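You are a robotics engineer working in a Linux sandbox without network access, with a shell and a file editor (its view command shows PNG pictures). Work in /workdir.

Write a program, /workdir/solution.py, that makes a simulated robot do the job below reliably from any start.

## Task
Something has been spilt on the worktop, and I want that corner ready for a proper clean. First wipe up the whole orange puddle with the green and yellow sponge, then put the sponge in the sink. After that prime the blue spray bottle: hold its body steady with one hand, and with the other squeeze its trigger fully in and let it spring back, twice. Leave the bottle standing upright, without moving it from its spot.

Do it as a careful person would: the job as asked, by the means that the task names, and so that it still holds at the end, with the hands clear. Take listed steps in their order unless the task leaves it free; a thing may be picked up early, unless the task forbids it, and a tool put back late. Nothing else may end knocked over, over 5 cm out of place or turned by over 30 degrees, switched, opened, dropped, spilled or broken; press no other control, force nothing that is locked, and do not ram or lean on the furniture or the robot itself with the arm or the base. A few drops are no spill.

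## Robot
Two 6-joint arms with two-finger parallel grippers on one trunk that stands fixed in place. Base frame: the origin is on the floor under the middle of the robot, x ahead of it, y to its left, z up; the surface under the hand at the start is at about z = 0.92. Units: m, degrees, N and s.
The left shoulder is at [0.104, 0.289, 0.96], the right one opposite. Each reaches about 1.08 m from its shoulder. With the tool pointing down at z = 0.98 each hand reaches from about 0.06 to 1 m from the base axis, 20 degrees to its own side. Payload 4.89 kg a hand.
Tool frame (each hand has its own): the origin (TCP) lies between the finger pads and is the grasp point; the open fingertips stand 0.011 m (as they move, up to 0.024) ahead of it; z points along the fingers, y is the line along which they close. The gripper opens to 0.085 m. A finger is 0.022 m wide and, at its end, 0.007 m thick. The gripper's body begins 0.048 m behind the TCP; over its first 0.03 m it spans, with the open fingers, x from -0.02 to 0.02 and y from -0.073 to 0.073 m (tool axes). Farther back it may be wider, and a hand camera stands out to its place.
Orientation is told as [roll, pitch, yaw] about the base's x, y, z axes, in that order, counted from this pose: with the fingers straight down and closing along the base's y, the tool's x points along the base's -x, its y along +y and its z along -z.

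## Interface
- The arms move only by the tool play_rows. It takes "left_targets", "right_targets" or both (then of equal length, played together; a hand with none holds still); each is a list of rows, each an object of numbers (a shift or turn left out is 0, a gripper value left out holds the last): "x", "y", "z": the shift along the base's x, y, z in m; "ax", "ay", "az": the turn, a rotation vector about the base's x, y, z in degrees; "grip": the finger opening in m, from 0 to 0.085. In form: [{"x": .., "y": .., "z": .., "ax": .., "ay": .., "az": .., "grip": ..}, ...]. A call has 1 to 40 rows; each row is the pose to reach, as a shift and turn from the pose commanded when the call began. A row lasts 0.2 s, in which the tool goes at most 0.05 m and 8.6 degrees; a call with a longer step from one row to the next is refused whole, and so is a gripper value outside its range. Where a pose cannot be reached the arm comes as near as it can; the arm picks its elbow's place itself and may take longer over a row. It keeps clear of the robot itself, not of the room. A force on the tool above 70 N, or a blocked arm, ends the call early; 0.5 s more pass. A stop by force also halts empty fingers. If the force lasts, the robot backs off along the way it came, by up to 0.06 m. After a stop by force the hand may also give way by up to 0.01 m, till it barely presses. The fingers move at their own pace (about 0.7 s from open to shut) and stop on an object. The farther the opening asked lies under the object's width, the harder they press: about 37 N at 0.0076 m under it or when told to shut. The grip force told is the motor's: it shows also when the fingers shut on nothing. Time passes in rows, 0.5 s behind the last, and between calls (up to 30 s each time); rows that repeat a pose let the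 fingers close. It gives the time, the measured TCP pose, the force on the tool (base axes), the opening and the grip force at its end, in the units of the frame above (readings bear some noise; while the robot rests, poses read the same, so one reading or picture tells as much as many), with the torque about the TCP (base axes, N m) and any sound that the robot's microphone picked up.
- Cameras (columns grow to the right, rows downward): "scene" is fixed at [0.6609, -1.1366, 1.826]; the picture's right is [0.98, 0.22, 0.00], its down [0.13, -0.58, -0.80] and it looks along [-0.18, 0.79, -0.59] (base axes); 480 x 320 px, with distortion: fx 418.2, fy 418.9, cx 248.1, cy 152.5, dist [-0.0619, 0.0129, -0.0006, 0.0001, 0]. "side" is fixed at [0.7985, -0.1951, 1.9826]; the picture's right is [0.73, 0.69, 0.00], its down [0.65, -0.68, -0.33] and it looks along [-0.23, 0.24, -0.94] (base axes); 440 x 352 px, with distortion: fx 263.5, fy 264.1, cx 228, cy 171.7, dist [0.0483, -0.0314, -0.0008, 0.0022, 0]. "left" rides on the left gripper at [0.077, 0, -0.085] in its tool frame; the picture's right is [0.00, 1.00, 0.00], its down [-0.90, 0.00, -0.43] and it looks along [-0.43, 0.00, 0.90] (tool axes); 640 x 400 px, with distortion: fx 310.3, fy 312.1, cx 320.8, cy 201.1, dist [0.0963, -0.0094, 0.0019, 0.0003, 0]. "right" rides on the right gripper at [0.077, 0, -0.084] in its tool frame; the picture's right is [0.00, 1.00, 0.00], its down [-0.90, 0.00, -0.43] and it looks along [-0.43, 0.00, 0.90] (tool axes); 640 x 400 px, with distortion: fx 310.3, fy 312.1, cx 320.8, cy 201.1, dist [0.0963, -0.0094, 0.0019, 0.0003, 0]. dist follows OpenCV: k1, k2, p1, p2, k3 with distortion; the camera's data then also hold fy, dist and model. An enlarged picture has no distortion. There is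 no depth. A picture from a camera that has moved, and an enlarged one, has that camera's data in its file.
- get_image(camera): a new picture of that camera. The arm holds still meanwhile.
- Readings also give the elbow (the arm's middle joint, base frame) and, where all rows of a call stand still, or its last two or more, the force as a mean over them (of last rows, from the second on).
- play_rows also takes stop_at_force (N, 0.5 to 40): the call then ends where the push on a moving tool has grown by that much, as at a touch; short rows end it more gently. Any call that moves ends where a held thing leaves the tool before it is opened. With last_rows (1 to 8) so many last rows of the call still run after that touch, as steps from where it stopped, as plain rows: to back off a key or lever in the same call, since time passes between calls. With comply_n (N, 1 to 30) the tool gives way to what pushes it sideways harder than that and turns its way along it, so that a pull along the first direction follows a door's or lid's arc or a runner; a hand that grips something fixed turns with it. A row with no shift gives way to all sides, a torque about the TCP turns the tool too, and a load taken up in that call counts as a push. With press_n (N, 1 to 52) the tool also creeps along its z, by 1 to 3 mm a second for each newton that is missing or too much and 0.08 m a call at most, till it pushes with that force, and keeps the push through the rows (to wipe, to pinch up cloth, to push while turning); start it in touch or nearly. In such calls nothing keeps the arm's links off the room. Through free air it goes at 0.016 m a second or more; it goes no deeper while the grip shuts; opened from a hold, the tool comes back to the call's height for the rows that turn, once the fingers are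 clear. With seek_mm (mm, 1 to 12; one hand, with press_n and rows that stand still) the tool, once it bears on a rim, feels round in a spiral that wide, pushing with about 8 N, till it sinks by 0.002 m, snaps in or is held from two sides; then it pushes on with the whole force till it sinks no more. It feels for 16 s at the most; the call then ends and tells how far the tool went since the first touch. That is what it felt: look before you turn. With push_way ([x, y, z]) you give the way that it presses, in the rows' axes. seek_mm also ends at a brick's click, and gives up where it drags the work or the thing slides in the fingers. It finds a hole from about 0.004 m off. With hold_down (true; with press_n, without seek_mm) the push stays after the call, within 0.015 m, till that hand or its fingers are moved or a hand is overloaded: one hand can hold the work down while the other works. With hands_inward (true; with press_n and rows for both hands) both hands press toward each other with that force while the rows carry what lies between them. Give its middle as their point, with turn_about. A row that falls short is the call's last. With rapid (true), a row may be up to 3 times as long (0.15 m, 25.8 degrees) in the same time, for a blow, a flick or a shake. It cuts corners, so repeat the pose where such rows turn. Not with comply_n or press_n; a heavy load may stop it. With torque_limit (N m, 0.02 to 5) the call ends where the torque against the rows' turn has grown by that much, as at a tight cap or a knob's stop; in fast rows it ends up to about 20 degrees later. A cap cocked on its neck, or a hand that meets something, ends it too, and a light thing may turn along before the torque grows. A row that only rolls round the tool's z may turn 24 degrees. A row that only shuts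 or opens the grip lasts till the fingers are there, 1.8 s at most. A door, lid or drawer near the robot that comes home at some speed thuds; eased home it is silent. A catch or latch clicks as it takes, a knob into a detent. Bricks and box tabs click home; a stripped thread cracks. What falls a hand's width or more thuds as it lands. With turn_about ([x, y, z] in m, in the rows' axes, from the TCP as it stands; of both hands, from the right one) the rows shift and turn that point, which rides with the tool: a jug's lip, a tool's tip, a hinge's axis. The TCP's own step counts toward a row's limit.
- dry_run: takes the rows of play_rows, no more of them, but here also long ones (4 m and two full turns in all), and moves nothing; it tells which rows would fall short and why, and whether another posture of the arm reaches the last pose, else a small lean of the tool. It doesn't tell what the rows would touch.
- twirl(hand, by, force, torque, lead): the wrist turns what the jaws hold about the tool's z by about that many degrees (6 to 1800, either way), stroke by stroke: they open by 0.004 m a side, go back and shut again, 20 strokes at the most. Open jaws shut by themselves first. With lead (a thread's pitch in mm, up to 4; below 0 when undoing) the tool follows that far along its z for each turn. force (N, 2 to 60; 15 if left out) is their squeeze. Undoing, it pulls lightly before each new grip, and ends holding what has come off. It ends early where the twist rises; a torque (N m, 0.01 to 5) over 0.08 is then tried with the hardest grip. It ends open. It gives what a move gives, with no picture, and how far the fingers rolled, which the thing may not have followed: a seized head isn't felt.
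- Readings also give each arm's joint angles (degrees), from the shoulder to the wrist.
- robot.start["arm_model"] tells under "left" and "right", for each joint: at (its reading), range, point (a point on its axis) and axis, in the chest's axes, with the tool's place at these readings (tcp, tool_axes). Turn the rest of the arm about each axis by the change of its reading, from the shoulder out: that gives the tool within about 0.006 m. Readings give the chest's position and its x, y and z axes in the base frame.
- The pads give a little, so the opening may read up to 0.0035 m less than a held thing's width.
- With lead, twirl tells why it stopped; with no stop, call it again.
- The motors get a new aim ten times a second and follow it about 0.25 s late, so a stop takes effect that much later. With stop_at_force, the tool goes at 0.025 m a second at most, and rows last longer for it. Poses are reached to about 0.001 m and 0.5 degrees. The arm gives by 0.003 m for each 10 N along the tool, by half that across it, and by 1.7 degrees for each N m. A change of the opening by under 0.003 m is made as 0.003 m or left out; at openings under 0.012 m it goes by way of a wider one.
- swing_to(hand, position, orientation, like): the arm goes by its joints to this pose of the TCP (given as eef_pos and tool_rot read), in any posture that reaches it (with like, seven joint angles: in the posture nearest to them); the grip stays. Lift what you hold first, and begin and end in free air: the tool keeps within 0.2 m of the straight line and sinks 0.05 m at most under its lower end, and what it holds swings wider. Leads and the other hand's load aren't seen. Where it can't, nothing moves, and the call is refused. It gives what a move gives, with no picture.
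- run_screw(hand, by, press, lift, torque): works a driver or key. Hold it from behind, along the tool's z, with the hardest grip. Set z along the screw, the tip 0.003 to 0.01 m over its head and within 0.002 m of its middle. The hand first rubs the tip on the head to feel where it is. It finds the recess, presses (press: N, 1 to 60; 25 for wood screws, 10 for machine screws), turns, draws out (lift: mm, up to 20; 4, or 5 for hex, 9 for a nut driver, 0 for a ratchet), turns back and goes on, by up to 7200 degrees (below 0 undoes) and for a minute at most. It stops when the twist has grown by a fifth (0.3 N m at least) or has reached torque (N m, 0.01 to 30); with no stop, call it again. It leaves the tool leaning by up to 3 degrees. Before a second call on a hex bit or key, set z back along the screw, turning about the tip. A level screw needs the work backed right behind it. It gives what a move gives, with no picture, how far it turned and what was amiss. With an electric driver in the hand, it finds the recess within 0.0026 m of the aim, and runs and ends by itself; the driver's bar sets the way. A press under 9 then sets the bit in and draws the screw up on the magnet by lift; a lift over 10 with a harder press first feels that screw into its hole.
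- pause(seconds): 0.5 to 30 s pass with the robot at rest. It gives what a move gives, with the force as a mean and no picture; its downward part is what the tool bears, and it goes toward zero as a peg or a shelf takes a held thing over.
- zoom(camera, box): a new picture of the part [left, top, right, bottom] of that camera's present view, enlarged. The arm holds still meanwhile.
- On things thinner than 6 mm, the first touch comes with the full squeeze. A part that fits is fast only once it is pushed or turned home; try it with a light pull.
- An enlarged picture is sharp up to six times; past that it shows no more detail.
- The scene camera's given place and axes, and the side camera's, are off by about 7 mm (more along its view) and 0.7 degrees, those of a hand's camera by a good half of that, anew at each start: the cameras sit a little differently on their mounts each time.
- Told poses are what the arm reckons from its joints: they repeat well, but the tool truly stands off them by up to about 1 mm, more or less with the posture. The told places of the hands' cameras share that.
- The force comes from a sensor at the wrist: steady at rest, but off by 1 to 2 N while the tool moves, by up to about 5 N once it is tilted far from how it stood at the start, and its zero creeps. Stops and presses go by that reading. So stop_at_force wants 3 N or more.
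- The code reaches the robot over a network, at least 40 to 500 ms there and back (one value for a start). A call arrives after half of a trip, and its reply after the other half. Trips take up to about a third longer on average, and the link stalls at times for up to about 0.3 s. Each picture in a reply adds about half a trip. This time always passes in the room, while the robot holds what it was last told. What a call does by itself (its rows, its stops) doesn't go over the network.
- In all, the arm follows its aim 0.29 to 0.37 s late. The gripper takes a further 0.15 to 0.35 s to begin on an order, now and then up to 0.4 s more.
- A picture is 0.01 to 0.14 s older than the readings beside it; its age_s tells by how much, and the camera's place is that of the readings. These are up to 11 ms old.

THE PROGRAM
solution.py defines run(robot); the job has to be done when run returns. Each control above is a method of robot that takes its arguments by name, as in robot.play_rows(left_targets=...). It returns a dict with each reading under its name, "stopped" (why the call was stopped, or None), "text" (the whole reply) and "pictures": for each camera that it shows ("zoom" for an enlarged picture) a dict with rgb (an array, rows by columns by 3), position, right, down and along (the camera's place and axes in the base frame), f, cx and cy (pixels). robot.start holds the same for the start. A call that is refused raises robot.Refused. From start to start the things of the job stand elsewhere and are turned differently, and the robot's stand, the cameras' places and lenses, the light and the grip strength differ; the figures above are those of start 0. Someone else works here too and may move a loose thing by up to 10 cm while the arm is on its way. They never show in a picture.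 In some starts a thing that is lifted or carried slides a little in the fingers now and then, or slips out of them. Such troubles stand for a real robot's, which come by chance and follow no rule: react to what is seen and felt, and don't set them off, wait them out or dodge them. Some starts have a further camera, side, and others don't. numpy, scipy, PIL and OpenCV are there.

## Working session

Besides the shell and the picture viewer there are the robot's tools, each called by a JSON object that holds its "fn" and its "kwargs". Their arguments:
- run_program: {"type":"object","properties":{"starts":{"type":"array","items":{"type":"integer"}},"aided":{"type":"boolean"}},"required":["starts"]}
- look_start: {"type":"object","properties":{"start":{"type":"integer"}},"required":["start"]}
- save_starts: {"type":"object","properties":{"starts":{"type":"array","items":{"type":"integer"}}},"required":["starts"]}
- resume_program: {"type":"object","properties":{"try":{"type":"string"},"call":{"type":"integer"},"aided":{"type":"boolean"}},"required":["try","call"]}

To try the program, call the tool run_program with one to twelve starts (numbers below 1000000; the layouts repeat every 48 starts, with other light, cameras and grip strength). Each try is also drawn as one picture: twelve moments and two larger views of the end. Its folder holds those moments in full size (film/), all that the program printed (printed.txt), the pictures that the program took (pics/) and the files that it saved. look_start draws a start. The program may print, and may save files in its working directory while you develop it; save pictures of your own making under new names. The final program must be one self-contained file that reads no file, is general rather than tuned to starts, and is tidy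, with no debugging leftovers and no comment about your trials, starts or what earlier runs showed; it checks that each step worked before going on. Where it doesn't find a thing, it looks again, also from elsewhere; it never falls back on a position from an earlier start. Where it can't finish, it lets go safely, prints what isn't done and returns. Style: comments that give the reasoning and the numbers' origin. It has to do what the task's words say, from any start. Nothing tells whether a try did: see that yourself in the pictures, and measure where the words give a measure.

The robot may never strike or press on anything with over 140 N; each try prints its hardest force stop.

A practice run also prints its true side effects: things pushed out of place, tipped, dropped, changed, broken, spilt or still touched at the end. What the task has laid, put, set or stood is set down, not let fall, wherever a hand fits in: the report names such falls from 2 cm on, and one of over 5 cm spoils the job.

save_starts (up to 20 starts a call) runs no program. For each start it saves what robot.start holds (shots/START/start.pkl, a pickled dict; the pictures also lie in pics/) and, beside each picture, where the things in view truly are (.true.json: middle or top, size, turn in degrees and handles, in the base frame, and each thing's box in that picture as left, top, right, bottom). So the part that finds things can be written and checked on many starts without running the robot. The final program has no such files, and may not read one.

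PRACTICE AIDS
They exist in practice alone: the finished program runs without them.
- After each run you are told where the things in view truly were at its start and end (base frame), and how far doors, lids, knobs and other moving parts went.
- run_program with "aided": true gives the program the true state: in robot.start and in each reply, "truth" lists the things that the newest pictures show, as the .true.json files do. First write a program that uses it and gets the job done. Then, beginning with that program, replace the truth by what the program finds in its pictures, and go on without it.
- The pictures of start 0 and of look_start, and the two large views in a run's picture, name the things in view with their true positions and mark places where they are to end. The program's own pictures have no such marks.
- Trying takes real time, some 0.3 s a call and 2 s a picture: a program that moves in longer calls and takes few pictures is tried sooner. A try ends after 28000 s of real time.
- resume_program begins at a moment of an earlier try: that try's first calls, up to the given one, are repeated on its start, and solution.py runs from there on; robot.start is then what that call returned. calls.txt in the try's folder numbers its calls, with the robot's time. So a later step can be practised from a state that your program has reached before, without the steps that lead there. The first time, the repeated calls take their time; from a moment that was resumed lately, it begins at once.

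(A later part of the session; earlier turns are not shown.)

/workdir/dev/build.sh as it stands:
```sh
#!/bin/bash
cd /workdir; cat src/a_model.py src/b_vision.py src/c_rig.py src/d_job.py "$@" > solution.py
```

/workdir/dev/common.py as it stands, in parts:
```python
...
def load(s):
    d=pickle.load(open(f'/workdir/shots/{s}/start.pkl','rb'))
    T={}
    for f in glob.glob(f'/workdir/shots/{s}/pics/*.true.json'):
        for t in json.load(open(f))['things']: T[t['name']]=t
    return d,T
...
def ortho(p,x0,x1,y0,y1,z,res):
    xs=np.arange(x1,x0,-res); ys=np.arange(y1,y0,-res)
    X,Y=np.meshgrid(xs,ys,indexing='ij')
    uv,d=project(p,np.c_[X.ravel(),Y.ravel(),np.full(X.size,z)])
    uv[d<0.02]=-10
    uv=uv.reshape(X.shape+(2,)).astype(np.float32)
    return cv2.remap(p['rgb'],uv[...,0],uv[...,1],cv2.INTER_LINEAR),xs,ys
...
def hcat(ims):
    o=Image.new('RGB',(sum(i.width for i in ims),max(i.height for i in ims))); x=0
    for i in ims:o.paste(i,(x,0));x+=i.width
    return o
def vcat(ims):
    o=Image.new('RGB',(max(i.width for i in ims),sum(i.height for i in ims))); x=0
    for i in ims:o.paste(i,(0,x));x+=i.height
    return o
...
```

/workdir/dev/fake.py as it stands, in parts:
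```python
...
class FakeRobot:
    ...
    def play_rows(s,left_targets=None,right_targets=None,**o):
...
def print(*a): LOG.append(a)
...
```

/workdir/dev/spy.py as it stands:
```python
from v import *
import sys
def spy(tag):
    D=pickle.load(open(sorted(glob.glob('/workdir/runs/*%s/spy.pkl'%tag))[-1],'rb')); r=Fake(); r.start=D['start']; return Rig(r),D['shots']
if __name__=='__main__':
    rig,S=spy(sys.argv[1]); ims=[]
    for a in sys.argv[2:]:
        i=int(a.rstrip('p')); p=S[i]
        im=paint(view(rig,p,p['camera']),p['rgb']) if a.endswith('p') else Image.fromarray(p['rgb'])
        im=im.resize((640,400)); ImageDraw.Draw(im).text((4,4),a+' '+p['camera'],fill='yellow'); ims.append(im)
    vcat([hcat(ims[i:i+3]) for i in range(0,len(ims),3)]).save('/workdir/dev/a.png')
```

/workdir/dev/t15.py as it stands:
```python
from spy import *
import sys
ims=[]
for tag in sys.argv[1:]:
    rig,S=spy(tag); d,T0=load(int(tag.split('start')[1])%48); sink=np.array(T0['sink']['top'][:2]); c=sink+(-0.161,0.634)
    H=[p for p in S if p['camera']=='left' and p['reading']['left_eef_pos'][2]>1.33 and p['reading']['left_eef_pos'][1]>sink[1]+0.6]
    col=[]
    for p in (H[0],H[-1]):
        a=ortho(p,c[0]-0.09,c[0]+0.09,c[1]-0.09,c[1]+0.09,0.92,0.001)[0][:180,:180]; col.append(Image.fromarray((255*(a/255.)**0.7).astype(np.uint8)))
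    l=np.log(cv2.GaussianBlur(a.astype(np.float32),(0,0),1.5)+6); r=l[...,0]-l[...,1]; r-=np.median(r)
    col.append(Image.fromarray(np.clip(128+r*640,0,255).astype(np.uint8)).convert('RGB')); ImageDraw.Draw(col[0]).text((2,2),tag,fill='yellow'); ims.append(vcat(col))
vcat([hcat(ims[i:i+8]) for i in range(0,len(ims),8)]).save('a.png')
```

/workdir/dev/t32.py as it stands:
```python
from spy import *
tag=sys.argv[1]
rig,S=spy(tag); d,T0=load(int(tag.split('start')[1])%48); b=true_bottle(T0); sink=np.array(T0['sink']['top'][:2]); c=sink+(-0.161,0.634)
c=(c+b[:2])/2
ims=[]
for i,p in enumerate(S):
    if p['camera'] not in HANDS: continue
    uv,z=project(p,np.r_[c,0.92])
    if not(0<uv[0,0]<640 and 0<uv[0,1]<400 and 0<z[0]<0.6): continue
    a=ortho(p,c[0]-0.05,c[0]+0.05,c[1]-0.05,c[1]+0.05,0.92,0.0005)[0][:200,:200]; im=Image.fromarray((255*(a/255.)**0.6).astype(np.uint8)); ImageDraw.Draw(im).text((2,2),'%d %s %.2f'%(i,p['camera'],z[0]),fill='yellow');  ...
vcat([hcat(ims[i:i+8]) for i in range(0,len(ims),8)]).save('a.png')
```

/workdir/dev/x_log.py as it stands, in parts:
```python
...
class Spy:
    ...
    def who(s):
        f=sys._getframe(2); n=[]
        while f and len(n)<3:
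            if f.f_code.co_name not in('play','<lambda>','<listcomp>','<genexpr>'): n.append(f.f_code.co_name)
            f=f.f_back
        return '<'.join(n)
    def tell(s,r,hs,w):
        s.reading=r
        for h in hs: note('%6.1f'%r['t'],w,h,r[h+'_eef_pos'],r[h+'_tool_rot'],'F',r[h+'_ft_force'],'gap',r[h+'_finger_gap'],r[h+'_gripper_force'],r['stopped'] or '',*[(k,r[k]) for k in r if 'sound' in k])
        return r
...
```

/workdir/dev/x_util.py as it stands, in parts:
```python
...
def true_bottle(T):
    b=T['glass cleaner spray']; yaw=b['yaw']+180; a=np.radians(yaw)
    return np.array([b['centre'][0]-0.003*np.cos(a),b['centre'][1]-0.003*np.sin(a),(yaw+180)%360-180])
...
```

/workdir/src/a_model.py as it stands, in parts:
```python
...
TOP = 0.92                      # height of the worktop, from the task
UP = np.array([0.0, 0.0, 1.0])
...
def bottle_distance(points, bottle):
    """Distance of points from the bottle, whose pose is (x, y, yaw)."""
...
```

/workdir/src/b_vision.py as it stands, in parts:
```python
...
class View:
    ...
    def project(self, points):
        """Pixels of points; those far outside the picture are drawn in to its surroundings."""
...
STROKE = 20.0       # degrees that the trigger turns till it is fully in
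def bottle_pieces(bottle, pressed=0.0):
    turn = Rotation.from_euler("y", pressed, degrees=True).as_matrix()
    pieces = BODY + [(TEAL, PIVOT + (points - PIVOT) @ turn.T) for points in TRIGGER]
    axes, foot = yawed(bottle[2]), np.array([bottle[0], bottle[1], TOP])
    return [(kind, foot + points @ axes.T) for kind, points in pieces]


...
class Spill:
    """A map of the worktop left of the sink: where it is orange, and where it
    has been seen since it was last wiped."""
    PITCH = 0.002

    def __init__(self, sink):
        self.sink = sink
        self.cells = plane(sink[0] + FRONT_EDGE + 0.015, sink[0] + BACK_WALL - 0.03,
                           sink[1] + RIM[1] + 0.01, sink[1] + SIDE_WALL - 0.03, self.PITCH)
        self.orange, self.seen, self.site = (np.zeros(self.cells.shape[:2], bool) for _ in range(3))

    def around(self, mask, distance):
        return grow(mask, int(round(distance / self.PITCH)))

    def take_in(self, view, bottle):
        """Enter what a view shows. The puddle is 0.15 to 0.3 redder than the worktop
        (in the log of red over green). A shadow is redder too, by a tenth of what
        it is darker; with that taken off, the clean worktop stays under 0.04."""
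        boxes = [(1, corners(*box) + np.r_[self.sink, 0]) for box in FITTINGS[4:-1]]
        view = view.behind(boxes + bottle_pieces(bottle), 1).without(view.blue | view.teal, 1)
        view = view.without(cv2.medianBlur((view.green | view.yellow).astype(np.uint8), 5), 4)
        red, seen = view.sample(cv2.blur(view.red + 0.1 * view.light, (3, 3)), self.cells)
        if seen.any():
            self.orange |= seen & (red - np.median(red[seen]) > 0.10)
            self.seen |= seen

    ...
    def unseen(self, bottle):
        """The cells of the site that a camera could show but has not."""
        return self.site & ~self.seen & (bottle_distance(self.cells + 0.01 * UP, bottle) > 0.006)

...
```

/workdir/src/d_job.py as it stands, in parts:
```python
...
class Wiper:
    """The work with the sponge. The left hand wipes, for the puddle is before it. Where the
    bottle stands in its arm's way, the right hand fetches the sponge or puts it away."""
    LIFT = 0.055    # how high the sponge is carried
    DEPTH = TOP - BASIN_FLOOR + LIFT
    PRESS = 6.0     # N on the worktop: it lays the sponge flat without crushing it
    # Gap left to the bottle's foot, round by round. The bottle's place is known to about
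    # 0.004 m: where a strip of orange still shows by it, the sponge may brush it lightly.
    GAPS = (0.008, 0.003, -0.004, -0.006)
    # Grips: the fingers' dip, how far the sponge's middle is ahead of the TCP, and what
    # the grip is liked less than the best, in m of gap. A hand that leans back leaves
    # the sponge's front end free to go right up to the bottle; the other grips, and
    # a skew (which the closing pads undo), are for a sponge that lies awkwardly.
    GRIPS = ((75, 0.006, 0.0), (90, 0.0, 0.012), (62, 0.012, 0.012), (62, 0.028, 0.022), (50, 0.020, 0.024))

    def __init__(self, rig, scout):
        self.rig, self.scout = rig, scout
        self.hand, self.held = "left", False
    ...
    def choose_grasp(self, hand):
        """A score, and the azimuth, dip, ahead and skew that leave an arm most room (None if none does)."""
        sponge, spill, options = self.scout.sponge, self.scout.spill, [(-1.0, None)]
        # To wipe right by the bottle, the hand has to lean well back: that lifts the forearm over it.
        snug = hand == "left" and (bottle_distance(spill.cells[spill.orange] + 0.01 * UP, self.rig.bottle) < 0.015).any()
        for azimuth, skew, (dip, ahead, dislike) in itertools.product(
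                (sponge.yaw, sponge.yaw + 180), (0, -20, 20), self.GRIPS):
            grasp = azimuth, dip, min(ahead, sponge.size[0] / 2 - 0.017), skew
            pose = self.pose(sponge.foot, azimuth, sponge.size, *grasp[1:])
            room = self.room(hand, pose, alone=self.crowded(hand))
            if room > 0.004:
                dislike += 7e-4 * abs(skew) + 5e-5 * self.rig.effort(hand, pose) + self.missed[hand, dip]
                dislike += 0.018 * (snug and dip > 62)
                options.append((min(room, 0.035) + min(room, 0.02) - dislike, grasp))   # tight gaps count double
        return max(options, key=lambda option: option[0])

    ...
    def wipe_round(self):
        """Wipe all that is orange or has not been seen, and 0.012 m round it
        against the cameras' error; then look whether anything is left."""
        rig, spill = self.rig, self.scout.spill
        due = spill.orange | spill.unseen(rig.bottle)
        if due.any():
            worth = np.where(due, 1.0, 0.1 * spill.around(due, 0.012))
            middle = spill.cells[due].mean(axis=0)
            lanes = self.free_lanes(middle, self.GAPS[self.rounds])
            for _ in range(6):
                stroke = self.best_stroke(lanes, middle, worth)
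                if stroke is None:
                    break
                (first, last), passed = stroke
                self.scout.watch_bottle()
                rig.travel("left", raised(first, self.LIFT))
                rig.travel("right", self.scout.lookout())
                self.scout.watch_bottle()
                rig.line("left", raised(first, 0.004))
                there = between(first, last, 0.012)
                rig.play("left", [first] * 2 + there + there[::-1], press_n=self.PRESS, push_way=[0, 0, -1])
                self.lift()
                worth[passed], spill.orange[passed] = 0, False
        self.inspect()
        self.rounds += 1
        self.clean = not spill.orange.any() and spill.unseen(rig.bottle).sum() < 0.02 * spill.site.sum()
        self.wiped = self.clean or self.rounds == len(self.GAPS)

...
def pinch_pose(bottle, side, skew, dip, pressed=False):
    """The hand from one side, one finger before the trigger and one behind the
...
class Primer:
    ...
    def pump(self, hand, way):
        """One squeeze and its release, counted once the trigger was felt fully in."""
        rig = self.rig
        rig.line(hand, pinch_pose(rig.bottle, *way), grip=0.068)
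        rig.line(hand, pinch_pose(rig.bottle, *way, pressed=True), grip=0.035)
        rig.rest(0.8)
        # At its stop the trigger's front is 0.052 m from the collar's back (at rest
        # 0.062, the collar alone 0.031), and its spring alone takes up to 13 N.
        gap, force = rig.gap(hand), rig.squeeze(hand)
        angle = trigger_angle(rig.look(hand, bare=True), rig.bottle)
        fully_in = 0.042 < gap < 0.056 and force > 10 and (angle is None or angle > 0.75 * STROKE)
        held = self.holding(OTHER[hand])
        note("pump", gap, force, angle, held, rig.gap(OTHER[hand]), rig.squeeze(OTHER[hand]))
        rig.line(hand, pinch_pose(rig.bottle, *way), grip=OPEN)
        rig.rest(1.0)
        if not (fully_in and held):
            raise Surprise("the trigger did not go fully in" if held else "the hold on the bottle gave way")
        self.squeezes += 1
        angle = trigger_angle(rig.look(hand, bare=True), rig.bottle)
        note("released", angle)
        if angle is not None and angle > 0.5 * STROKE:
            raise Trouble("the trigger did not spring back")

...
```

```bash
cd /workdir/dev && OMP_NUM_THREADS=1 python3 t15.py $(ls ../runs | grep ^018) && cd .. && for d in runs/018*; do echo $d $(grep -E "^(pump|released|put back|moved)" $d/log.txt | sed 's/True//; s/released/r/; s/pump/P/' | tr '\n' ' ' | cut -c1-230); done; grep -n "spill" runs/018_start47966/log.txt; grep -n "stow\|set_down" runs/018_start47966/log.txt | cut -c1-200
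```

```text
runs/018_start100850 P 0.0519 20.3 20 0.0552 20.4 r 4 P 0.0513 20.9 20 0.0552 19.7 r 4 moved [-0.0175, -0.0285, -303.4494] put back [-0.005, -0.0015, -5.0]
runs/018_start14952 P 0.0503 34.1 20 0.0564 33.5 r 4 P 0.0503 33.6 20 0.0564 33.9 r 4 moved [0.0, 0.0, -362.9741]
runs/018_start189 P 0.0513 33.3 22 0.056 34.2 r 4 P 0.0513 33.5 20 0.056 33.9 r 4 moved [-0.0, 0.0, -358.4423]
runs/018_start275 P 0.0512 26.7 20 0.0552 26.1 r 2 P 0.0512 26.8 18 0.0552 26.4 r 2 moved [0.001, -0.0005, -0.1213]
runs/018_start336056 P 0.0515 38.1 22 0.0554 36.2 r 6 P 0.0511 37.8 22 0.0554 36.7 r 4 moved [0.001, 0.0, -360.3]
runs/018_start3730 P 0.0499 33.4 20 0.0568 33.9 r 0 P 0.0499 34.0 20 0.0568 33.5 r 0 moved [0.0005, -0.0015, -364.0709]
runs/018_start47966 P 0.0544 22.9 20 0.0562 27.9 r 2 P 0.0551 22.1 22 0.0562 28.4 r 2 moved [-0.001, 0.0, -359.9486]
runs/018_start480055 P 0.0509 38.8 18 0.0576 38.9 r 2 P 0.0509 38.5 20 0.0573 38.9 r 2 moved [0.0005, 0.0005, -367.0]
runs/018_start592596 P 0.0518 31.9 18 0.0541 27.7 r 2 P 0.0515 31.6 18 0.0541 27.6 r 2 moved [0.0045, 0.002, 17.7] put back [0.001, -0.002, 3.0]
runs/018_start7247 P 0.0497 39.1 20 0.0559 38.8 r 2 P 0.0497 38.3 22 0.0559 39.1 r 2 moved [0.0005, -0.0005, -358.8615]
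runs/018_start912031 P 0.0512 39.9 20 0.0556 38.5 r 4 P 0.0508 39.6 20 0.0556 39.1 r 4 moved [0.0, -0.002, -335.2464] put back [-0.0005, -0.0015, -2.0]
runs/018_start960016 P 0.0488 40.9 None 0.0553 41.0 r None P 0.0503 39.4 None 0.0553 41.1 r 0 moved [0.0005, -0.0005, 2.105]
18:        spill mm2 6820 site 14324 unseen 960
103:        spill mm2 64 site 14528 unseen 10092
106:        spill mm2 464 site 14988 unseen 1028
117:        spill mm2 0 site 14988 unseen 5764
120:        spill mm2 0 site 14988 unseen 1056
32:  48.0 line<set_down<bring_down right [0.5133, 0.1516, 0.9779] [-0.2, -14.9, -180.0] F [0.2, 0.2, -0.3] gap 0.0425 6.2 
33:  50.2 line<set_down<bring_down right [0.5139, 0.1521, 0.9548] [-0.3, -14.8, -180.0] F [-0.2, -0.1, 2.9] gap 0.0428 7.0 stopped in row 3 (right hand): the force on the tool changed by as much as wa
34:  52.6 grip<release<set_down right [0.5138, 0.1521, 0.9544] [-0.3, -14.8, -180.0] F [0.0, 0.1, -0.1] gap 0.0853 0.2 
35:  54.5 line<set_down<bring_down right [0.513, 0.1514, 1.0382] [-0.3, -14.8, -180.0] F [0.1, 0.0, -0.1] gap 0.0853 0.1 
124: 245.8 travel<bring_down<stow left [0.5301, -0.2971, 1.0064] [0.1, -27.9, -120.1] F [-0.2, -0.5, -0.2] gap 0.0425 5.7 
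125: 249.8 line<set_down<bring_down left [0.5304, -0.2971, 0.7934] [0.1, -27.9, -120.2] F [-0.2, -0.8, 0.5] gap 0.0425 5.2 
126: 252.0 line<set_down<bring_down left [0.5305, -0.2968, 0.7718] [0.1, -28.0, -120.2] F [0.9, -0.6, 3.3] gap 0.0428 7.3 stopped in row 3 (left hand): the force on the tool changed by as much as was 
127: 254.4 grip<release<set_down left [0.5302, -0.2967, 0.7712] [0.1, -28.0, -120.2] F [-0.2, -0.4, -0.2] gap 0.0853 0.1 
128: 257.7 line<set_down<bring_down left [0.5298, -0.2969, 1.0376] [0.1, -27.9, -119.8] F [0.3, -0.1, -0.1] gap 0.0853 0.0 
129:    pic 29 left look<bring_down<stow
```

View /workdir/dev/a.png

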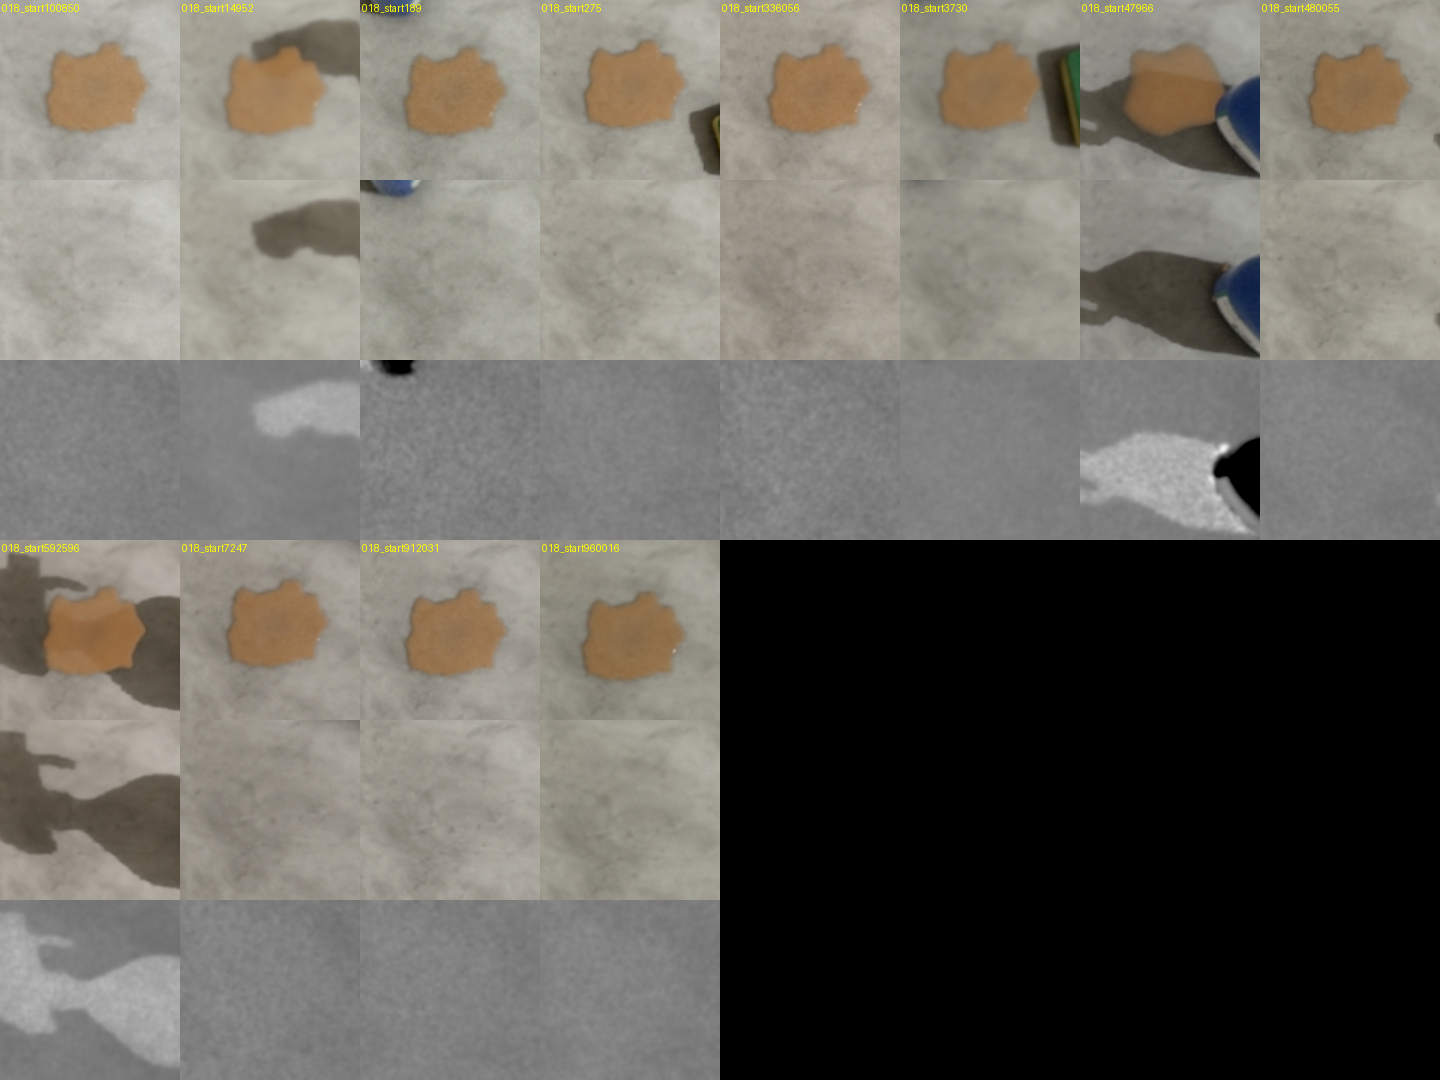

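```bash
cd /workdir/dev && OMP_NUM_THREADS=1 python3 t32.py 018_start47966; grep -n "find_bottle\|follow_bottle" ../runs/018_start47966/log.txt | head -5; grep -n "wipe_round" ../runs/018_start47966/log.txt | grep -v "pic\|line<\|travel\|lift" | cut -c1-150; grep -n "find_bottle" ../runs/017_start66014/log.txt
```

```text
14:        follow_bottle [0.3595, 0.3965, 223.0]
15:        find_bottle [0.3595, 0.3965, 223.0]
16:        follow_bottle [0.353, 0.405, 231.0]
56:        follow_bottle [0.354, 0.408, 223.0]
61:        follow_bottle [0.354, 0.407, 225.0]
58: 117.8 wipe_round<work<persist left [0.4028, 0.5728, 0.951] [0.3, -28.0, -167.1] F [-0.3, -1.8, 5.6] gap 0.0432 7.4 
67: 142.2 wipe_round<work<persist left [0.4877, 0.502, 0.9521] [-0.6, -28.0, -92.1] F [-1.5, -0.2, 5.0] gap 0.0428 8.0 
75: 153.1 wipe_round<work<persist left [0.4674, 0.5287, 0.9514] [-0.2, -28.1, -76.9] F [-2.0, -1.7, 5.4] gap 0.0432 7.7 
83: 164.1 wipe_round<work<persist left [0.4901, 0.4757, 0.9524] [-0.4, -27.8, -107.1] F [-1.8, 0.0, 4.8] gap 0.0428 7.7 
92: 188.3 wipe_round<work<persist left [0.4319, 0.5127, 0.9525] [0.4, -27.8, -166.9] F [-0.6, -2.8, 5.0] gap 0.0428 6.8 
100: 197.6 wipe_round<work<persist left [0.4416, 0.5093, 0.9523] [0.4, -27.9, -167.3] F [-0.6, -2.8, 4.5] gap 0.0428 6.9 
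114: 227.8 wipe_round<work<persist left [0.4539, 0.482, 0.9518] [-0.3, -28.2, -106.9] F [-2.3, 0.9, 6.0] gap 0.0432 7.9 
18:        find_bottle [0.36, 0.3985, 225.0]
197:        find_bottle [0.355, 0.408, 224.0]
204:        find_bottle [0.36, 0.3985, 225.0]
```

View /workdir/dev/a.png

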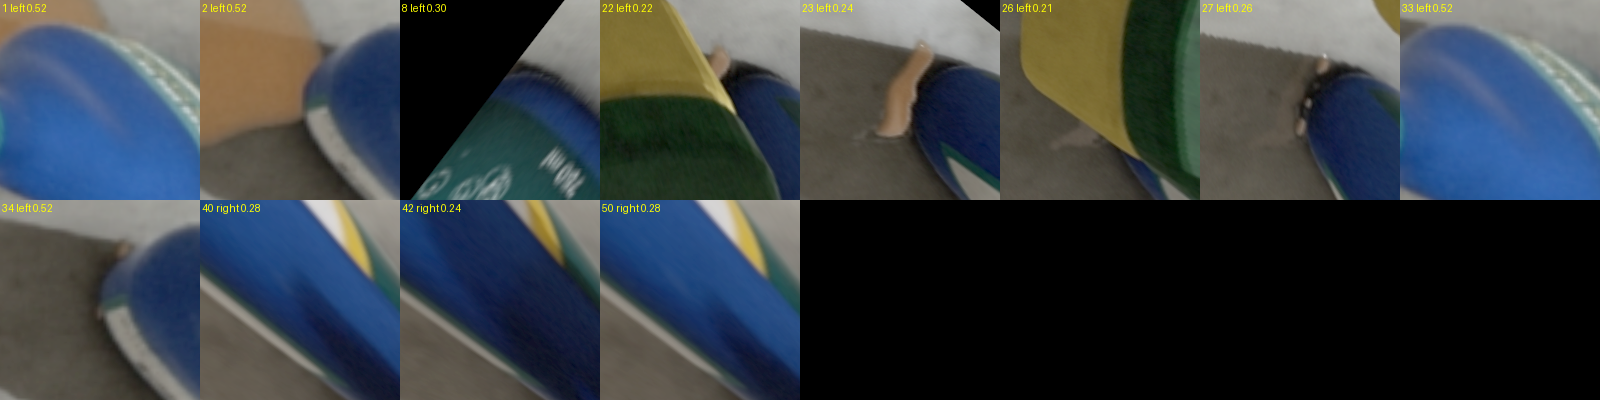

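```bash
cd /workdir && python3 - <<'E'
p='src/d_job.py'; s=open(p).read()
old=s[s.index("    # Gap left to the bottle's foot, round by round."):s.index("    # Grips: the fingers' dip")]
s=s.replace(old,"""    # Gap left to the bottle's foot, round by round. The bottle's place is known to about
    # 0.004 m, so only a light brush, from the third round on, is sure to reach the foot.
    GAPS = (0.008, 0.003, -0.004, -0.006)
""")
s=s.replace("""        rig, spill = self.rig, self.scout.spill
        due = spill.orange | spill.unseen(rig.bottle)
        if due.any():""","""        rig, spill = self.rig, self.scout.spill
        # Drops right by the bottle's foot do not show for sure: that strip is wiped in any case.
        spill.strip |= spill.around(spill.orange, 0.006) & (abs(spill.gaps(rig.bottle) - 0.004) < 0.004)
        due = spill.orange | spill.strip | spill.unseen(rig.bottle)
        if due.any():""")
s=s.replace("worth[passed], spill.orange[passed] = 0, False","worth[passed], spill.orange[passed], spill.strip[passed] = 0, False, False")
s=s.replace("""        self.wiped = self.clean or self.rounds == len(self.GAPS)""","""        brushed = self.rounds >= 3 or not spill.strip.any()
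        self.wiped = (self.clean and brushed) or self.rounds == len(self.GAPS)""")
s=s.replace("""        snug = hand == "left" and (bottle_distance(spill.cells[spill.orange] + 0.01 * UP, self.rig.bottle) < 0.015).any()""",
"""        snug = hand == "left" and (spill.orange & (spill.gaps(self.rig.bottle) < 0.015)).any()""")
s=s.replace("""        # At its stop the trigger's front is 0.052 m from the collar's back (at rest
        # 0.062, the collar alone 0.031), and its spring alone takes up to 13 N.
""","""        # At its stop the trigger's front is 0.052 m from the collar's back, 0.003 m more to a skew
        # hand (at rest 0.062, the collar alone 0.031), and its spring alone takes up to 13 N.
""")
s=s.replace("""        fully_in = 0.042 < gap < 0.056 and force > 10 and (angle is None or angle > 0.75 * STROKE)""",
"""        fully_in = 0.042 < gap < 0.060 and force > 10 and (gap < 0.056 if angle is None else angle > 0.75 * STROKE)""")
open(p,'w').write(s)
p='src/b_vision.py'; s=open(p).read()
s=s.replace("""        self.orange, self.seen, self.site = (np.zeros(self.cells.shape[:2], bool) for _ in range(3))
""","""        self.orange, self.seen, self.site, self.strip = (np.zeros(self.cells.shape[:2], bool) for _ in range(4))
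""")
s=s.replace('''    """A map of the worktop left of the sink: where it is orange, and where it
    has been seen since it was last wiped."""''','''    """A map of the worktop left of the sink: where it is orange, where it has been seen
    since it was last wiped, the puddle's site, and its strip along the bottle's foot."""''')
s=s.replace('''    def take_in(self, view, bottle):''','''    def gaps(self, bottle):
        """The cells' distances from the bottle's wall, taken over its rounded edge."""
        return bottle_distance(self.cells + 0.01 * UP, bottle)

    def take_in(self, view, bottle):''')
s=s.replace("(bottle_distance(self.cells + 0.01 * UP, bottle) > 0.006)","(self.gaps(bottle) > 0.006)")
open(p,'w').write(s)
E
cd dev; export OMP_NUM_THREADS=1; python3 fake.py 0 14 30 45 | cut -c1-200; cd ..; cat > dev/x_trouble.py <<'E'


# dev only: stage drops and stale beliefs to exercise the recovery code
class St: drops={'wipe_round':1,'pass_on':1,'stow':1}; surveys=0; fake=set()
def _play(s,**k):
    w=s.who(); f=sys._getframe(1); names=[]
    while f: names.append(f.f_code.co_name); f=f.f_back
    h='left' if 'left_targets' in k else 'right'; rows=k[h+'_targets']
    if 'travel' in names and s.reading[h+'_gripper_force']>1.5:
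        for key in St.drops:
            if key in names and 'inspect' not in names and St.drops[key]>0 and len(rows)>6:
                g=np.random.default_rng(int(1e4*s.start['left_eef_pos'][0])+len(key))
                St.drops[key]-=1; n=max(2,int(len(rows)*g.uniform(0.2,0.8)))
                s.r.play_rows(**{h+'_targets':rows[:n]}); s.r.play_rows(**{h+'_targets':[{'grip':0.085},{},{},{},{}]})
                r=dict(s.r.play_rows(**{h+'_targets':[{'grip':0.04},{},{},{},{}]})); r['stopped']='staged drop'
                return s.tell(r,[h],'DROP '+key)
    return s.tell(s.r.play_rows(**k),[h],w)
Spy.play_rows=_play
E
bash dev/build.sh dev/x_log.py
```

```text
14 | 0 | t313 pics62 strokes11 left0.0% minb-0.005 high0.14 far0.000 cpu16 | bed[4 0] | R75 | L62 | plan ('right', (180, 24, 0.022, 0.085), (-90, -10, 40)) | All done.
30 | 0 | t211 pics43 strokes4 left0.0% minb0.012 high0.12 far0.000 cpu10 | bed[ 0 -8] | R75 | L75 | plan ('left', (0, 40, 0.032, 0.085), (-90, 0, 20)) | All done.
45 | 0 | t173 pics40 strokes3 left0.0% minb0.007 high0.20 far0.000 cpu7 | bed[4 0] | L75 | plan ('left', (0, 50, 0.032, 0.065), (-90, 0, 20)) | All done.
```

{"fn": "run_program", "kwargs": {"starts": [110,200030]}}

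```text
start 110: the program ran to its end; ended at 546 s after 239 calls; force stops 0; side effects: none; picture: runs/019_start110/film.png
truly, at the start (base frame, m): sponge middle [0.4, 0.181, 0.936]; sink top [0.564, -0.152, 0.736], turned -90.0 degrees; glass cleaner spray middle [0.356, 0.393, 1.055], turned 44.0 degrees; glass cleaner spray trigger middle [0.33, 0.368, 1.145], turned to -0.0 degrees (shut 0.0, open 20.0); tap spout middle [0.791, -0.196, 1.143], turned to 0.0 degrees (shut 0.0, open -70.0); tap lever middle [0.791, -0.129, 1.011], turned to -0.0 degrees (shut 0.0, open 28.0); tall beaker middle [0.794, -0.5, 0.985], turned -88.0 degrees; small tile brush middle [0.727, -0.534, 0.943], turned -80.0 degrees
truly, at the end (base frame, m): sponge middle [0.485, -0.272, 0.752]; sink top [0.564, -0.152, 0.736], turned -90.0 degrees; glass cleaner spray middle [0.356, 0.389, 1.055], turned 39.0 degrees; glass cleaner spray trigger middle [0.327, 0.366, 1.145], turned to -0.0 degrees (shut 0.0, open 20.0); tap spout middle [0.791, -0.196, 1.143], turned to 0.0 degrees (shut 0.0, open -70.0)
truly, parts that move: glass cleaner spray trigger turns from 0 (shut) to 20 (open) degrees: -0 at the start, -0 to 20 on the way, -0 at the end; tap spout turns from 0 (shut) to -70 (open) degrees: 0 at the start, 0 to 0 on the way, 0 at the end; tap lever turns from 0 (shut) to 28 (open) degrees: -0 at the start, -0 to -0 on the way, -0 at the end; deodorant can button slides from 0 (shut) to 3 (open) mm: -0 at the start, -0 to -0 on the way, -0 at the end; hand soap bottle pump slides from 0 (shut) to 13 (open) mm: -0 at the start, -0 to -0 on the way, -0 at the end; cotton bud box lid turns from 0 (shut) to 110 (open) degrees: -0 at the start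, -0 to -0 on the way, -0 at the end; air freshener can button slides from 0 (shut) to 3 (open) mm: -0 at the start, -0 to -0 on the way, -0 at the end; sink cupboard door turns from 0 (shut) to 100 (open) degrees: 0 at the start, 0 to 0 on the way, 0 at the end
Looking again: the trigger did not go fully in.
Looking again: the trigger did not go fully in.
All done.

start 200030: the program ran to its end; ended at 396 s after 173 calls; force stops 0; side effects: none; picture: runs/019_start200030/film.png
truly, at the start (base frame, m): sponge middle [0.4, 0.181, 0.936]; sink top [0.564, -0.152, 0.736], turned -90.0 degrees; glass cleaner spray middle [0.358, 0.395, 1.055], turned 46.0 degrees; glass cleaner spray trigger middle [0.333, 0.369, 1.145], turned to -0.0 degrees (shut 0.0, open 20.0); tap spout middle [0.791, -0.196, 1.143], turned to 0.0 degrees (shut 0.0, open -70.0); deodorant can button middle [0.794, 0.722, 1.134], slid to -0.0 (shut 0.0, open 0.003); cotton bud box lid middle [0.718, 0.788, 0.981], turned to -0.0 degrees (shut 0.0, open 110.0); deodorant can middle [0.794, 0.722, 1.025], turned -40.0 degrees; tap lever middle [0.791, -0.129, 1.011], turned to -0.0 degrees (shut 0.0, open 28.0); cotton bud box middle [0.718, 0.788, 0.948], turned -86.0 degrees; air freshener can button middle [0.845, 0.719, 1.034], slid to -0.0 (shut 0.0, open 0.003); wire basket middle [0.765, 0.778, 0.943], turned -90.0 degrees; tall beaker middle [0.794, -0.5, 0.985], turned -88.0 degrees; small tile brush middle [0.727, -0.534, 0.943], turned -80.0 degrees; air freshener can middle [0.845, 0.719, 0.975], turned -40.0 degrees
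truly, at the end (base frame, m): sponge middle [0.482, -0.267, 0.752]; sink top [0.564, -0.152, 0.736], turned -90.0 degrees; glass cleaner spray middle [0.359, 0.386, 1.055], turned 32.0 degrees; glass cleaner spray trigger middle [0.328, 0.367, 1.145], turned to -0.0 degrees (shut 0.0, open 20.0); tap spout middle [0.791, -0.196, 1.143], turned to 0.0 degrees (shut 0.0, open -70.0)
truly, parts that move: glass cleaner spray trigger turns from 0 (shut) to 20 (open) degrees: -0 at the start, -0 to 20 on the way, -0 at the end; tap spout turns from 0 (shut) to -70 (open) degrees: 0 at the start, 0 to 0 on the way, 0 at the end; deodorant can button slides from 0 (shut) to 3 (open) mm: -0 at the start, -0 to -0 on the way, -0 at the end; cotton bud box lid turns from 0 (shut) to 110 (open) degrees: -0 at the start, -0 to -0 on the way, -0 at the end; tap lever turns from 0 (shut) to 28 (open) degrees: -0 at the start, -0 to -0 on the way, -0 at the end; air freshener can button slides from 0 (shut) to 3 (open) mm: -0 at the start, -0 to -0 on the way, -0 at the end; hand soap bottle pump slides from 0 (shut) to 13 (open) mm: -0 at the start, -0 to -0 on the way, -0 at the end
All done.
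```

```bash
cd /workdir && for s in 110 200030; do echo == $s; grep -E "^(pump|released|plan|put back|moved)|spill|find_bottle" runs/019_start$s/log.txt | cut -c1-120; grep -E "wipe_round<work<persist left" runs/019_start$s/log.txt | cut -c1-130 | tail -n +6; done; grep -n "pump" runs/019_start110/log.txt | cut -c1-170 | head -24
```

```text
== 110
        find_bottle [0.3585, 0.3955, 226.0]
        spill mm2 6780 site 14248 unseen 988
        spill mm2 196 site 14472 unseen 8296
        spill mm2 536 site 14832 unseen 1024
        spill mm2 0 site 14832 unseen 5464
        spill mm2 0 site 14832 unseen 1044
        spill mm2 0 site 14832 unseen 3084
        spill mm2 0 site 14832 unseen 1204
        find_bottle [0.358, 0.39, 220.0]
        find_bottle [0.36, 0.3915, 218.0]
plan ('right', (180, 30, 0.022, 0.065), (-90, -20, 40))
pump 0.062 16.4 14 True 0.0564 27.2
        find_bottle [0.361, 0.386, 222.0]
        find_bottle [0.3595, 0.3915, 219.0]
plan ('right', (180, 30, 0.022, 0.065), (-90, -20, 40))
pump 0.0608 17.1 14 True 0.0564 27.5
        find_bottle [0.36, 0.3865, 226.0]
        find_bottle [0.359, 0.392, 220.0]
plan ('right', (180, 24, 0.022, 0.085), (-90, -20, 30))
pump 0.0516 25.0 20 True 0.056 28.0
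released 0
pump 0.0516 25.5 22 True 0.056 28.0
released 0
moved [-0.001, -0.0005, -360.1]
 218.8 wipe_round<work<persist left [0.4229, 0.5174, 0.9525] [0.4, -27.9, -163.9] F [0.0, -2.6, 5.1] gap 0.0428 6.9 
 248.4 wipe_round<work<persist left [0.4493, 0.4852, 0.9526] [-0.3, -27.8, -104.1] F [-2.9, 0.3, 6.2] gap 0.0428 7.6 
 264.4 wipe_round<work<persist left [0.4543, 0.4776, 0.953] [-0.3, -27.7, -103.9] F [-3.2, -0.7, 5.2] gap 0.0428 7.1 
 275.2 wipe_round<work<persist left [0.4666, 0.4561, 0.9529] [-0.2, -27.8, -118.9] F [-2.7, 0.3, 5.3] gap 0.0428 7.6 
 286.3 wipe_round<work<persist left [0.3946, 0.4962, 0.9532] [-0.3, -28.3, -88.9] F [-2.9, -1.0, 5.2] gap 0.0428 7.5 
 299.3 wipe_round<work<persist left [0.4718, 0.4354, 0.952] [-0.2, -27.5, -134.1] F [-2.6, 1.4, 5.2] gap 0.0428 7.6 
== 200030
        find_bottle [0.36, 0.3955, 227.0]
        spill mm2 6720 site 14144 unseen 1016
        spill mm2 84 site 14148 unseen 9120
        spill mm2 580 site 14316 unseen 888
        spill mm2 0 site 14316 unseen 3528
        spill mm2 0 site 14316 unseen 972
        spill mm2 0 site 14316 unseen 3048
        spill mm2 0 site 14316 unseen 940
        find_bottle [0.3575, 0.383, 196.0]
        find_bottle [0.362, 0.386, 212.0]
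plan ('right', (180, 50, 0.032, 0.045), (-90, -20, 40))
pump 0.0568 32.6 20 True 0.0564 42.6
released -2
pump 0.0564 32.6 20 True 0.0564 42.9
released -2
moved [-0.0005, 0.0, -362.1]
 177.4 wipe_round<work<persist left [0.4307, 0.5182, 0.9533] [0.5, -27.8, -163.3] F [1.1, -3.4, 5.1] gap 0.042 7.3 
 208.2 wipe_round<work<persist left [0.4481, 0.486, 0.9522] [-0.4, -28.0, -102.8] F [-3.0, 0.6, 5.2] gap 0.042 7.4 
 219.5 wipe_round<work<persist left [0.4652, 0.4648, 0.9522] [-0.2, -28.2, -117.9] F [-2.9, 1.5, 5.7] gap 0.042 7.9 
 230.7 wipe_round<work<persist left [0.4723, 0.444, 0.9524] [-0.3, -27.9, -132.8] F [-2.3, 2.2, 5.4] gap 0.042 8.1 
 248.9 wipe_round<work<persist left [0.4338, 0.4951, 0.9522] [0.1, -28.0, -88.1] F [-2.5, 0.3, 5.1] gap 0.042 7.8 
 261.5 wipe_round<work<persist left [0.4667, 0.4577, 0.9527] [-0.5, -27.9, -117.9] F [-2.3, 1.3, 5.2] gap 0.042 8.0 
 272.6 wipe_round<work<persist left [0.4704, 0.438, 0.9528] [-0.3, -28.3, -132.9] F [-2.2, 1.7, 5.0] gap 0.042 7.8 
207: 376.3 line<pump<prime left [0.3409, 0.3925, 1.1101] [0.0, -50.1, 109.1] F [-3.3, 2.1, 1.4] gap 0.0684 1.0 
208: 378.2 line<pump<prime left [0.3485, 0.3975, 1.1115] [-2.6, -50.2, 110.4] F [0.3, 1.6, 5.7] gap 0.062 17.0 
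209: 379.6 rest<pump<prime left [0.3485, 0.3975, 1.1115] [-2.5, -50.2, 110.4] F [0.5, 1.7, 6.1] gap 0.062 16.4 
210: 379.6 rest<pump<prime right [0.3411, 0.3777, 0.9862] [-0.5, -59.9, 39.9] F [-0.2, 2.4, 1.4] gap 0.0564 27.2 
211:    pic 55 left look<pump<prime
213:pump 0.062 16.4 14 True 0.0564 27.2
214: 381.7 line<pump<prime left [0.3401, 0.3943, 1.1076] [2.5, -50.0, 107.6] F [-1.0, 3.5, 0.1] gap 0.0852 0.0 
215: 383.4 rest<pump<prime left [0.3401, 0.3943, 1.1076] [2.4, -50.0, 107.6] F [-1.1, 3.7, 0.2] gap 0.0852 0.0 
216: 383.4 rest<pump<prime right [0.3405, 0.3764, 0.9854] [0.3, -59.8, 38.7] F [-3.0, -1.6, -1.2] gap 0.0564 28.0 
257: 442.3 line<pump<prime left [0.3409, 0.3928, 1.1096] [0.3, -50.0, 109.7] F [-2.8, 0.9, 2.2] gap 0.0688 0.3 
258: 443.5 line<pump<prime left [0.3476, 0.3969, 1.1112] [-2.3, -50.1, 111.5] F [1.7, 1.5, 2.6] gap 0.0596 18.1 
259: 444.9 rest<pump<prime left [0.3475, 0.3969, 1.1113] [-2.1, -50.2, 111.4] F [1.6, 1.5, 3.4] gap 0.0608 17.1 
260: 444.9 rest<pump<prime right [0.3399, 0.3765, 0.9859] [-0.2, -60.1, 40.7] F [-1.6, 2.9, 1.7] gap 0.0564 27.5 
261:    pic 71 left look<pump<prime
263:pump 0.0608 17.1 14 True 0.0564 27.5
264: 446.4 line<pump<prime left [0.3403, 0.3933, 1.1088] [1.9, -50.0, 108.9] F [-0.5, 3.1, 0.4] gap 0.0852 0.0 
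265: 448.0 rest<pump<prime left [0.3403, 0.3933, 1.1088] [1.9, -50.0, 108.9] F [-0.4, 2.9, 0.2] gap 0.0852 0.0 
266: 448.0 rest<pump<prime right [0.3393, 0.3756, 0.9854] [0.8, -60.0, 39.3] F [-3.6, -1.3, -1.4] gap 0.0564 28.0 
307: 507.6 line<pump<prime left [0.3423, 0.3895, 1.1156] [0.4, -60.2, 108.4] F [-0.4, 3.4, 0.8] gap 0.0684 0.1 
308: 508.8 line<pump<prime left [0.3482, 0.3925, 1.1168] [-1.9, -60.0, 109.8] F [2.0, 1.8, 1.0] gap 0.0516 25.2 
309: 510.2 rest<pump<prime left [0.348, 0.3925, 1.1168] [-2.0, -60.1, 110.1] F [1.6, 3.5, 0.8] gap 0.0516 25.0 
310: 510.2 rest<pump<prime right [0.3389, 0.3769, 1.0044] [-0.7, -66.1, 40.2] F [-5.7, -0.2, -0.5] gap 0.056 28.0 
311:    pic 87 left look<pump<prime
313:pump 0.0516 25.0 20 True 0.056 28.0
```

```bash
cd /workdir/dev && export OMP_NUM_THREADS=1; cat > t33.py <<'E'
from spy import *
rows=[]
for tag in sys.argv[1:]:
    rig,S=spy(tag); d,T0=load(14); b=true_bottle(T0); sink=np.array(T0['sink']['top'][:2]); c=(sink+(-0.161,0.634)+b[:2])/2
    ims=[]
    for i,p in enumerate(S):
        if p['camera']!='left' or p['reading']['left_gripper_force']<1.5 or not 1.04<p['reading']['left_eef_pos'][2]<1.1: continue
        uv,z=project(p,np.r_[c,0.92])
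        if not(0<uv[0,0]<640 and 0<uv[0,1]<400 and 0<z[0]<0.6): continue
        a=ortho(p,c[0]-0.05,c[0]+0.05,c[1]-0.05,c[1]+0.05,0.92,0.0005)[0][:200,:200]; im=Image.fromarray((255*(a/255.)**0.6).astype(np.uint8)); ImageDraw.Draw(im).text((2,2),'%s %d'%(tag[9:],i),fill='yellow'); ims.append(im)
    rows.append(hcat(ims))
vcat(rows).save('a.png')
E
python3 t33.py 019_start110 019_start200030
```

```text
(no output)
```

View /workdir/dev/a.png

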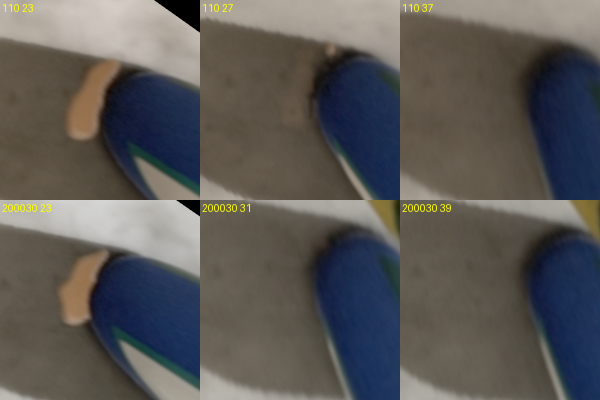

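```bash
cd /workdir/dev && export OMP_NUM_THREADS=1; cat > t34.py <<'E'
from common import *
for f in ('a_model','b_vision','c_rig','d_job'): exec(open('/workdir/src/%s.py'%f).read())
from scipy.spatial import Delaunay
b=np.zeros(3); G=np.mgrid[-0.06:0.065:0.001,-0.03:0.03:0.001,0.13:0.275:0.001].reshape(3,-1).T+TOP*UP
def solid(pressed):
    m=np.zeros(len(G),bool)
    for k,p in bottle_pieces(b,pressed): m|=Delaunay(p).find_simplex(G)>=0
    return G[m]
P=solid(20)
for dip in (10,20,30,40):
  for skew in (0,-10,10,-20,20):
    out=[]
    for dz in (-0.003,0,0.003):
        tcp,ax=pinch_pose(b,-90,skew,dip,True); L=(P-tcp-dz*UP)@ax; w=(abs(L[:,0])<0.011)&(L[:,2]<0.018)&(L[:,2]>-0.045)&(abs(L[:,1])<0.036)
        i,j=L[w,1].argmax(),L[w,1].argmin(); out.append('gap %.0f front z%.0f rear z%.0f x%.0f'%(1000*(L[w,1][i]-L[w,1][j]),1000*(P[w][i,2]-TOP),1000*(P[w][j,2]-TOP),1000*P[w][j,0]))
    print(dip,skew,*out,sep=' | ')
E
python3 t34.py; grep -h -E "^(plan|pump [0-9])" ../runs/01[2-9]*/log.txt | awk '/^plan/{p=$(NF-1) $NF; next}{a[p]=a[p]" "int($2*1000+0.5)}END{for(k in a)print k,a[k]}' | cut -c1-200 | sort
```

```text
10 | 0 | gap 51 front z216 rear z207 x-15 | gap 51 front z216 rear z207 x-15 | gap 51 front z216 rear z207 x-15
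10 | -10 | gap 50 front z216 rear z207 x-15 | gap 52 front z216 rear z207 x-15 | gap 52 front z216 rear z207 x-15
10 | 10 | gap 51 front z215 rear z207 x-15 | gap 52 front z216 rear z207 x-15 | gap 52 front z216 rear z207 x-15
10 | -20 | gap 50 front z215 rear z207 x-14 | gap 51 front z216 rear z207 x-14 | gap 51 front z216 rear z207 x-14
10 | 20 | gap 50 front z213 rear z207 x-14 | gap 51 front z216 rear z207 x-14 | gap 63 front z216 rear z225 x-33
20 | 0 | gap 50 front z215 rear z207 x-15 | gap 51 front z216 rear z207 x-15 | gap 51 front z216 rear z207 x-15
20 | -10 | gap 50 front z216 rear z207 x-15 | gap 51 front z216 rear z207 x-15 | gap 52 front z216 rear z207 x-15
20 | 10 | gap 50 front z213 rear z207 x-15 | gap 52 front z216 rear z207 x-15 | gap 52 front z216 rear z207 x-15
20 | -20 | gap 50 front z213 rear z207 x-14 | gap 51 front z216 rear z207 x-14 | gap 51 front z216 rear z207 x-14
20 | 20 | gap 49 front z211 rear z207 x-14 | gap 61 front z213 rear z225 x-33 | gap 63 front z216 rear z226 x-32
30 | 0 | gap 49 front z213 rear z207 x-15 | gap 51 front z216 rear z207 x-15 | gap 51 front z216 rear z207 x-15
30 | -10 | gap 50 front z216 rear z207 x-15 | gap 51 front z216 rear z207 x-15 | gap 51 front z216 rear z207 x-15
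30 | 10 | gap 49 front z211 rear z207 x-15 | gap 50 front z213 rear z207 x-15 | gap 52 front z216 rear z207 x-15
30 | -20 | gap 48 front z216 rear z207 x-14 | gap 50 front z216 rear z207 x-14 | gap 51 front z216 rear z207 x-14
30 | 20 | gap 48 front z209 rear z207 x-14 | gap 60 front z211 rear z226 x-32 | gap 61 front z213 rear z226 x-32
40 | 0 | gap 48 front z211 rear z207 x-15 | gap 50 front z215 rear z207 x-15 | gap 51 front z216 rear z207 x-15
40 | -10 | gap 49 front z216 rear z207 x-14 | gap 50 front z216 rear z207 x-15 | gap 51 front z216 rear z207 x-15
40 | 10 | gap 48 front z209 rear z207 x-15 | gap 49 front z211 rear z207 x-15 | gap 50 front z213 rear z207 x-15
40 | -20 | gap 49 front z216 rear z170 x-17 | gap 49 front z216 rear z207 x-14 | gap 51 front z216 rear z207 x-14
40 | 20 | gap 46 front z206 rear z207 x-14 | gap 58 front z208 rear z227 x-31 | gap 60 front z211 rear z226 x-32
-10,20))  52 51 52 52
-10,40))  52 51 52 52 54 55
-20,20))  50 50
-20,30))  51 51 52 52
-20,40))  62 61 57 56
0,10))  53 52 52 52 51 51 52 52 52 52
0,20))  50 51 51 51 50 50 51 50 51 50 51 52 51 51 51 51 51 51 51 51 51 52 51 51 50 50 51 51 52 51 51 51 52 52 51 50 52 52 52 51 51 51 51 51 50 50 51 51 50 50 50 51 50 50 51 50 52 51 50 50 51 51 51 51 
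0,30))  50 50 50 50
0,40))  51 50 51 51 53 53 50 50 49 50
10,20))  50 50
```

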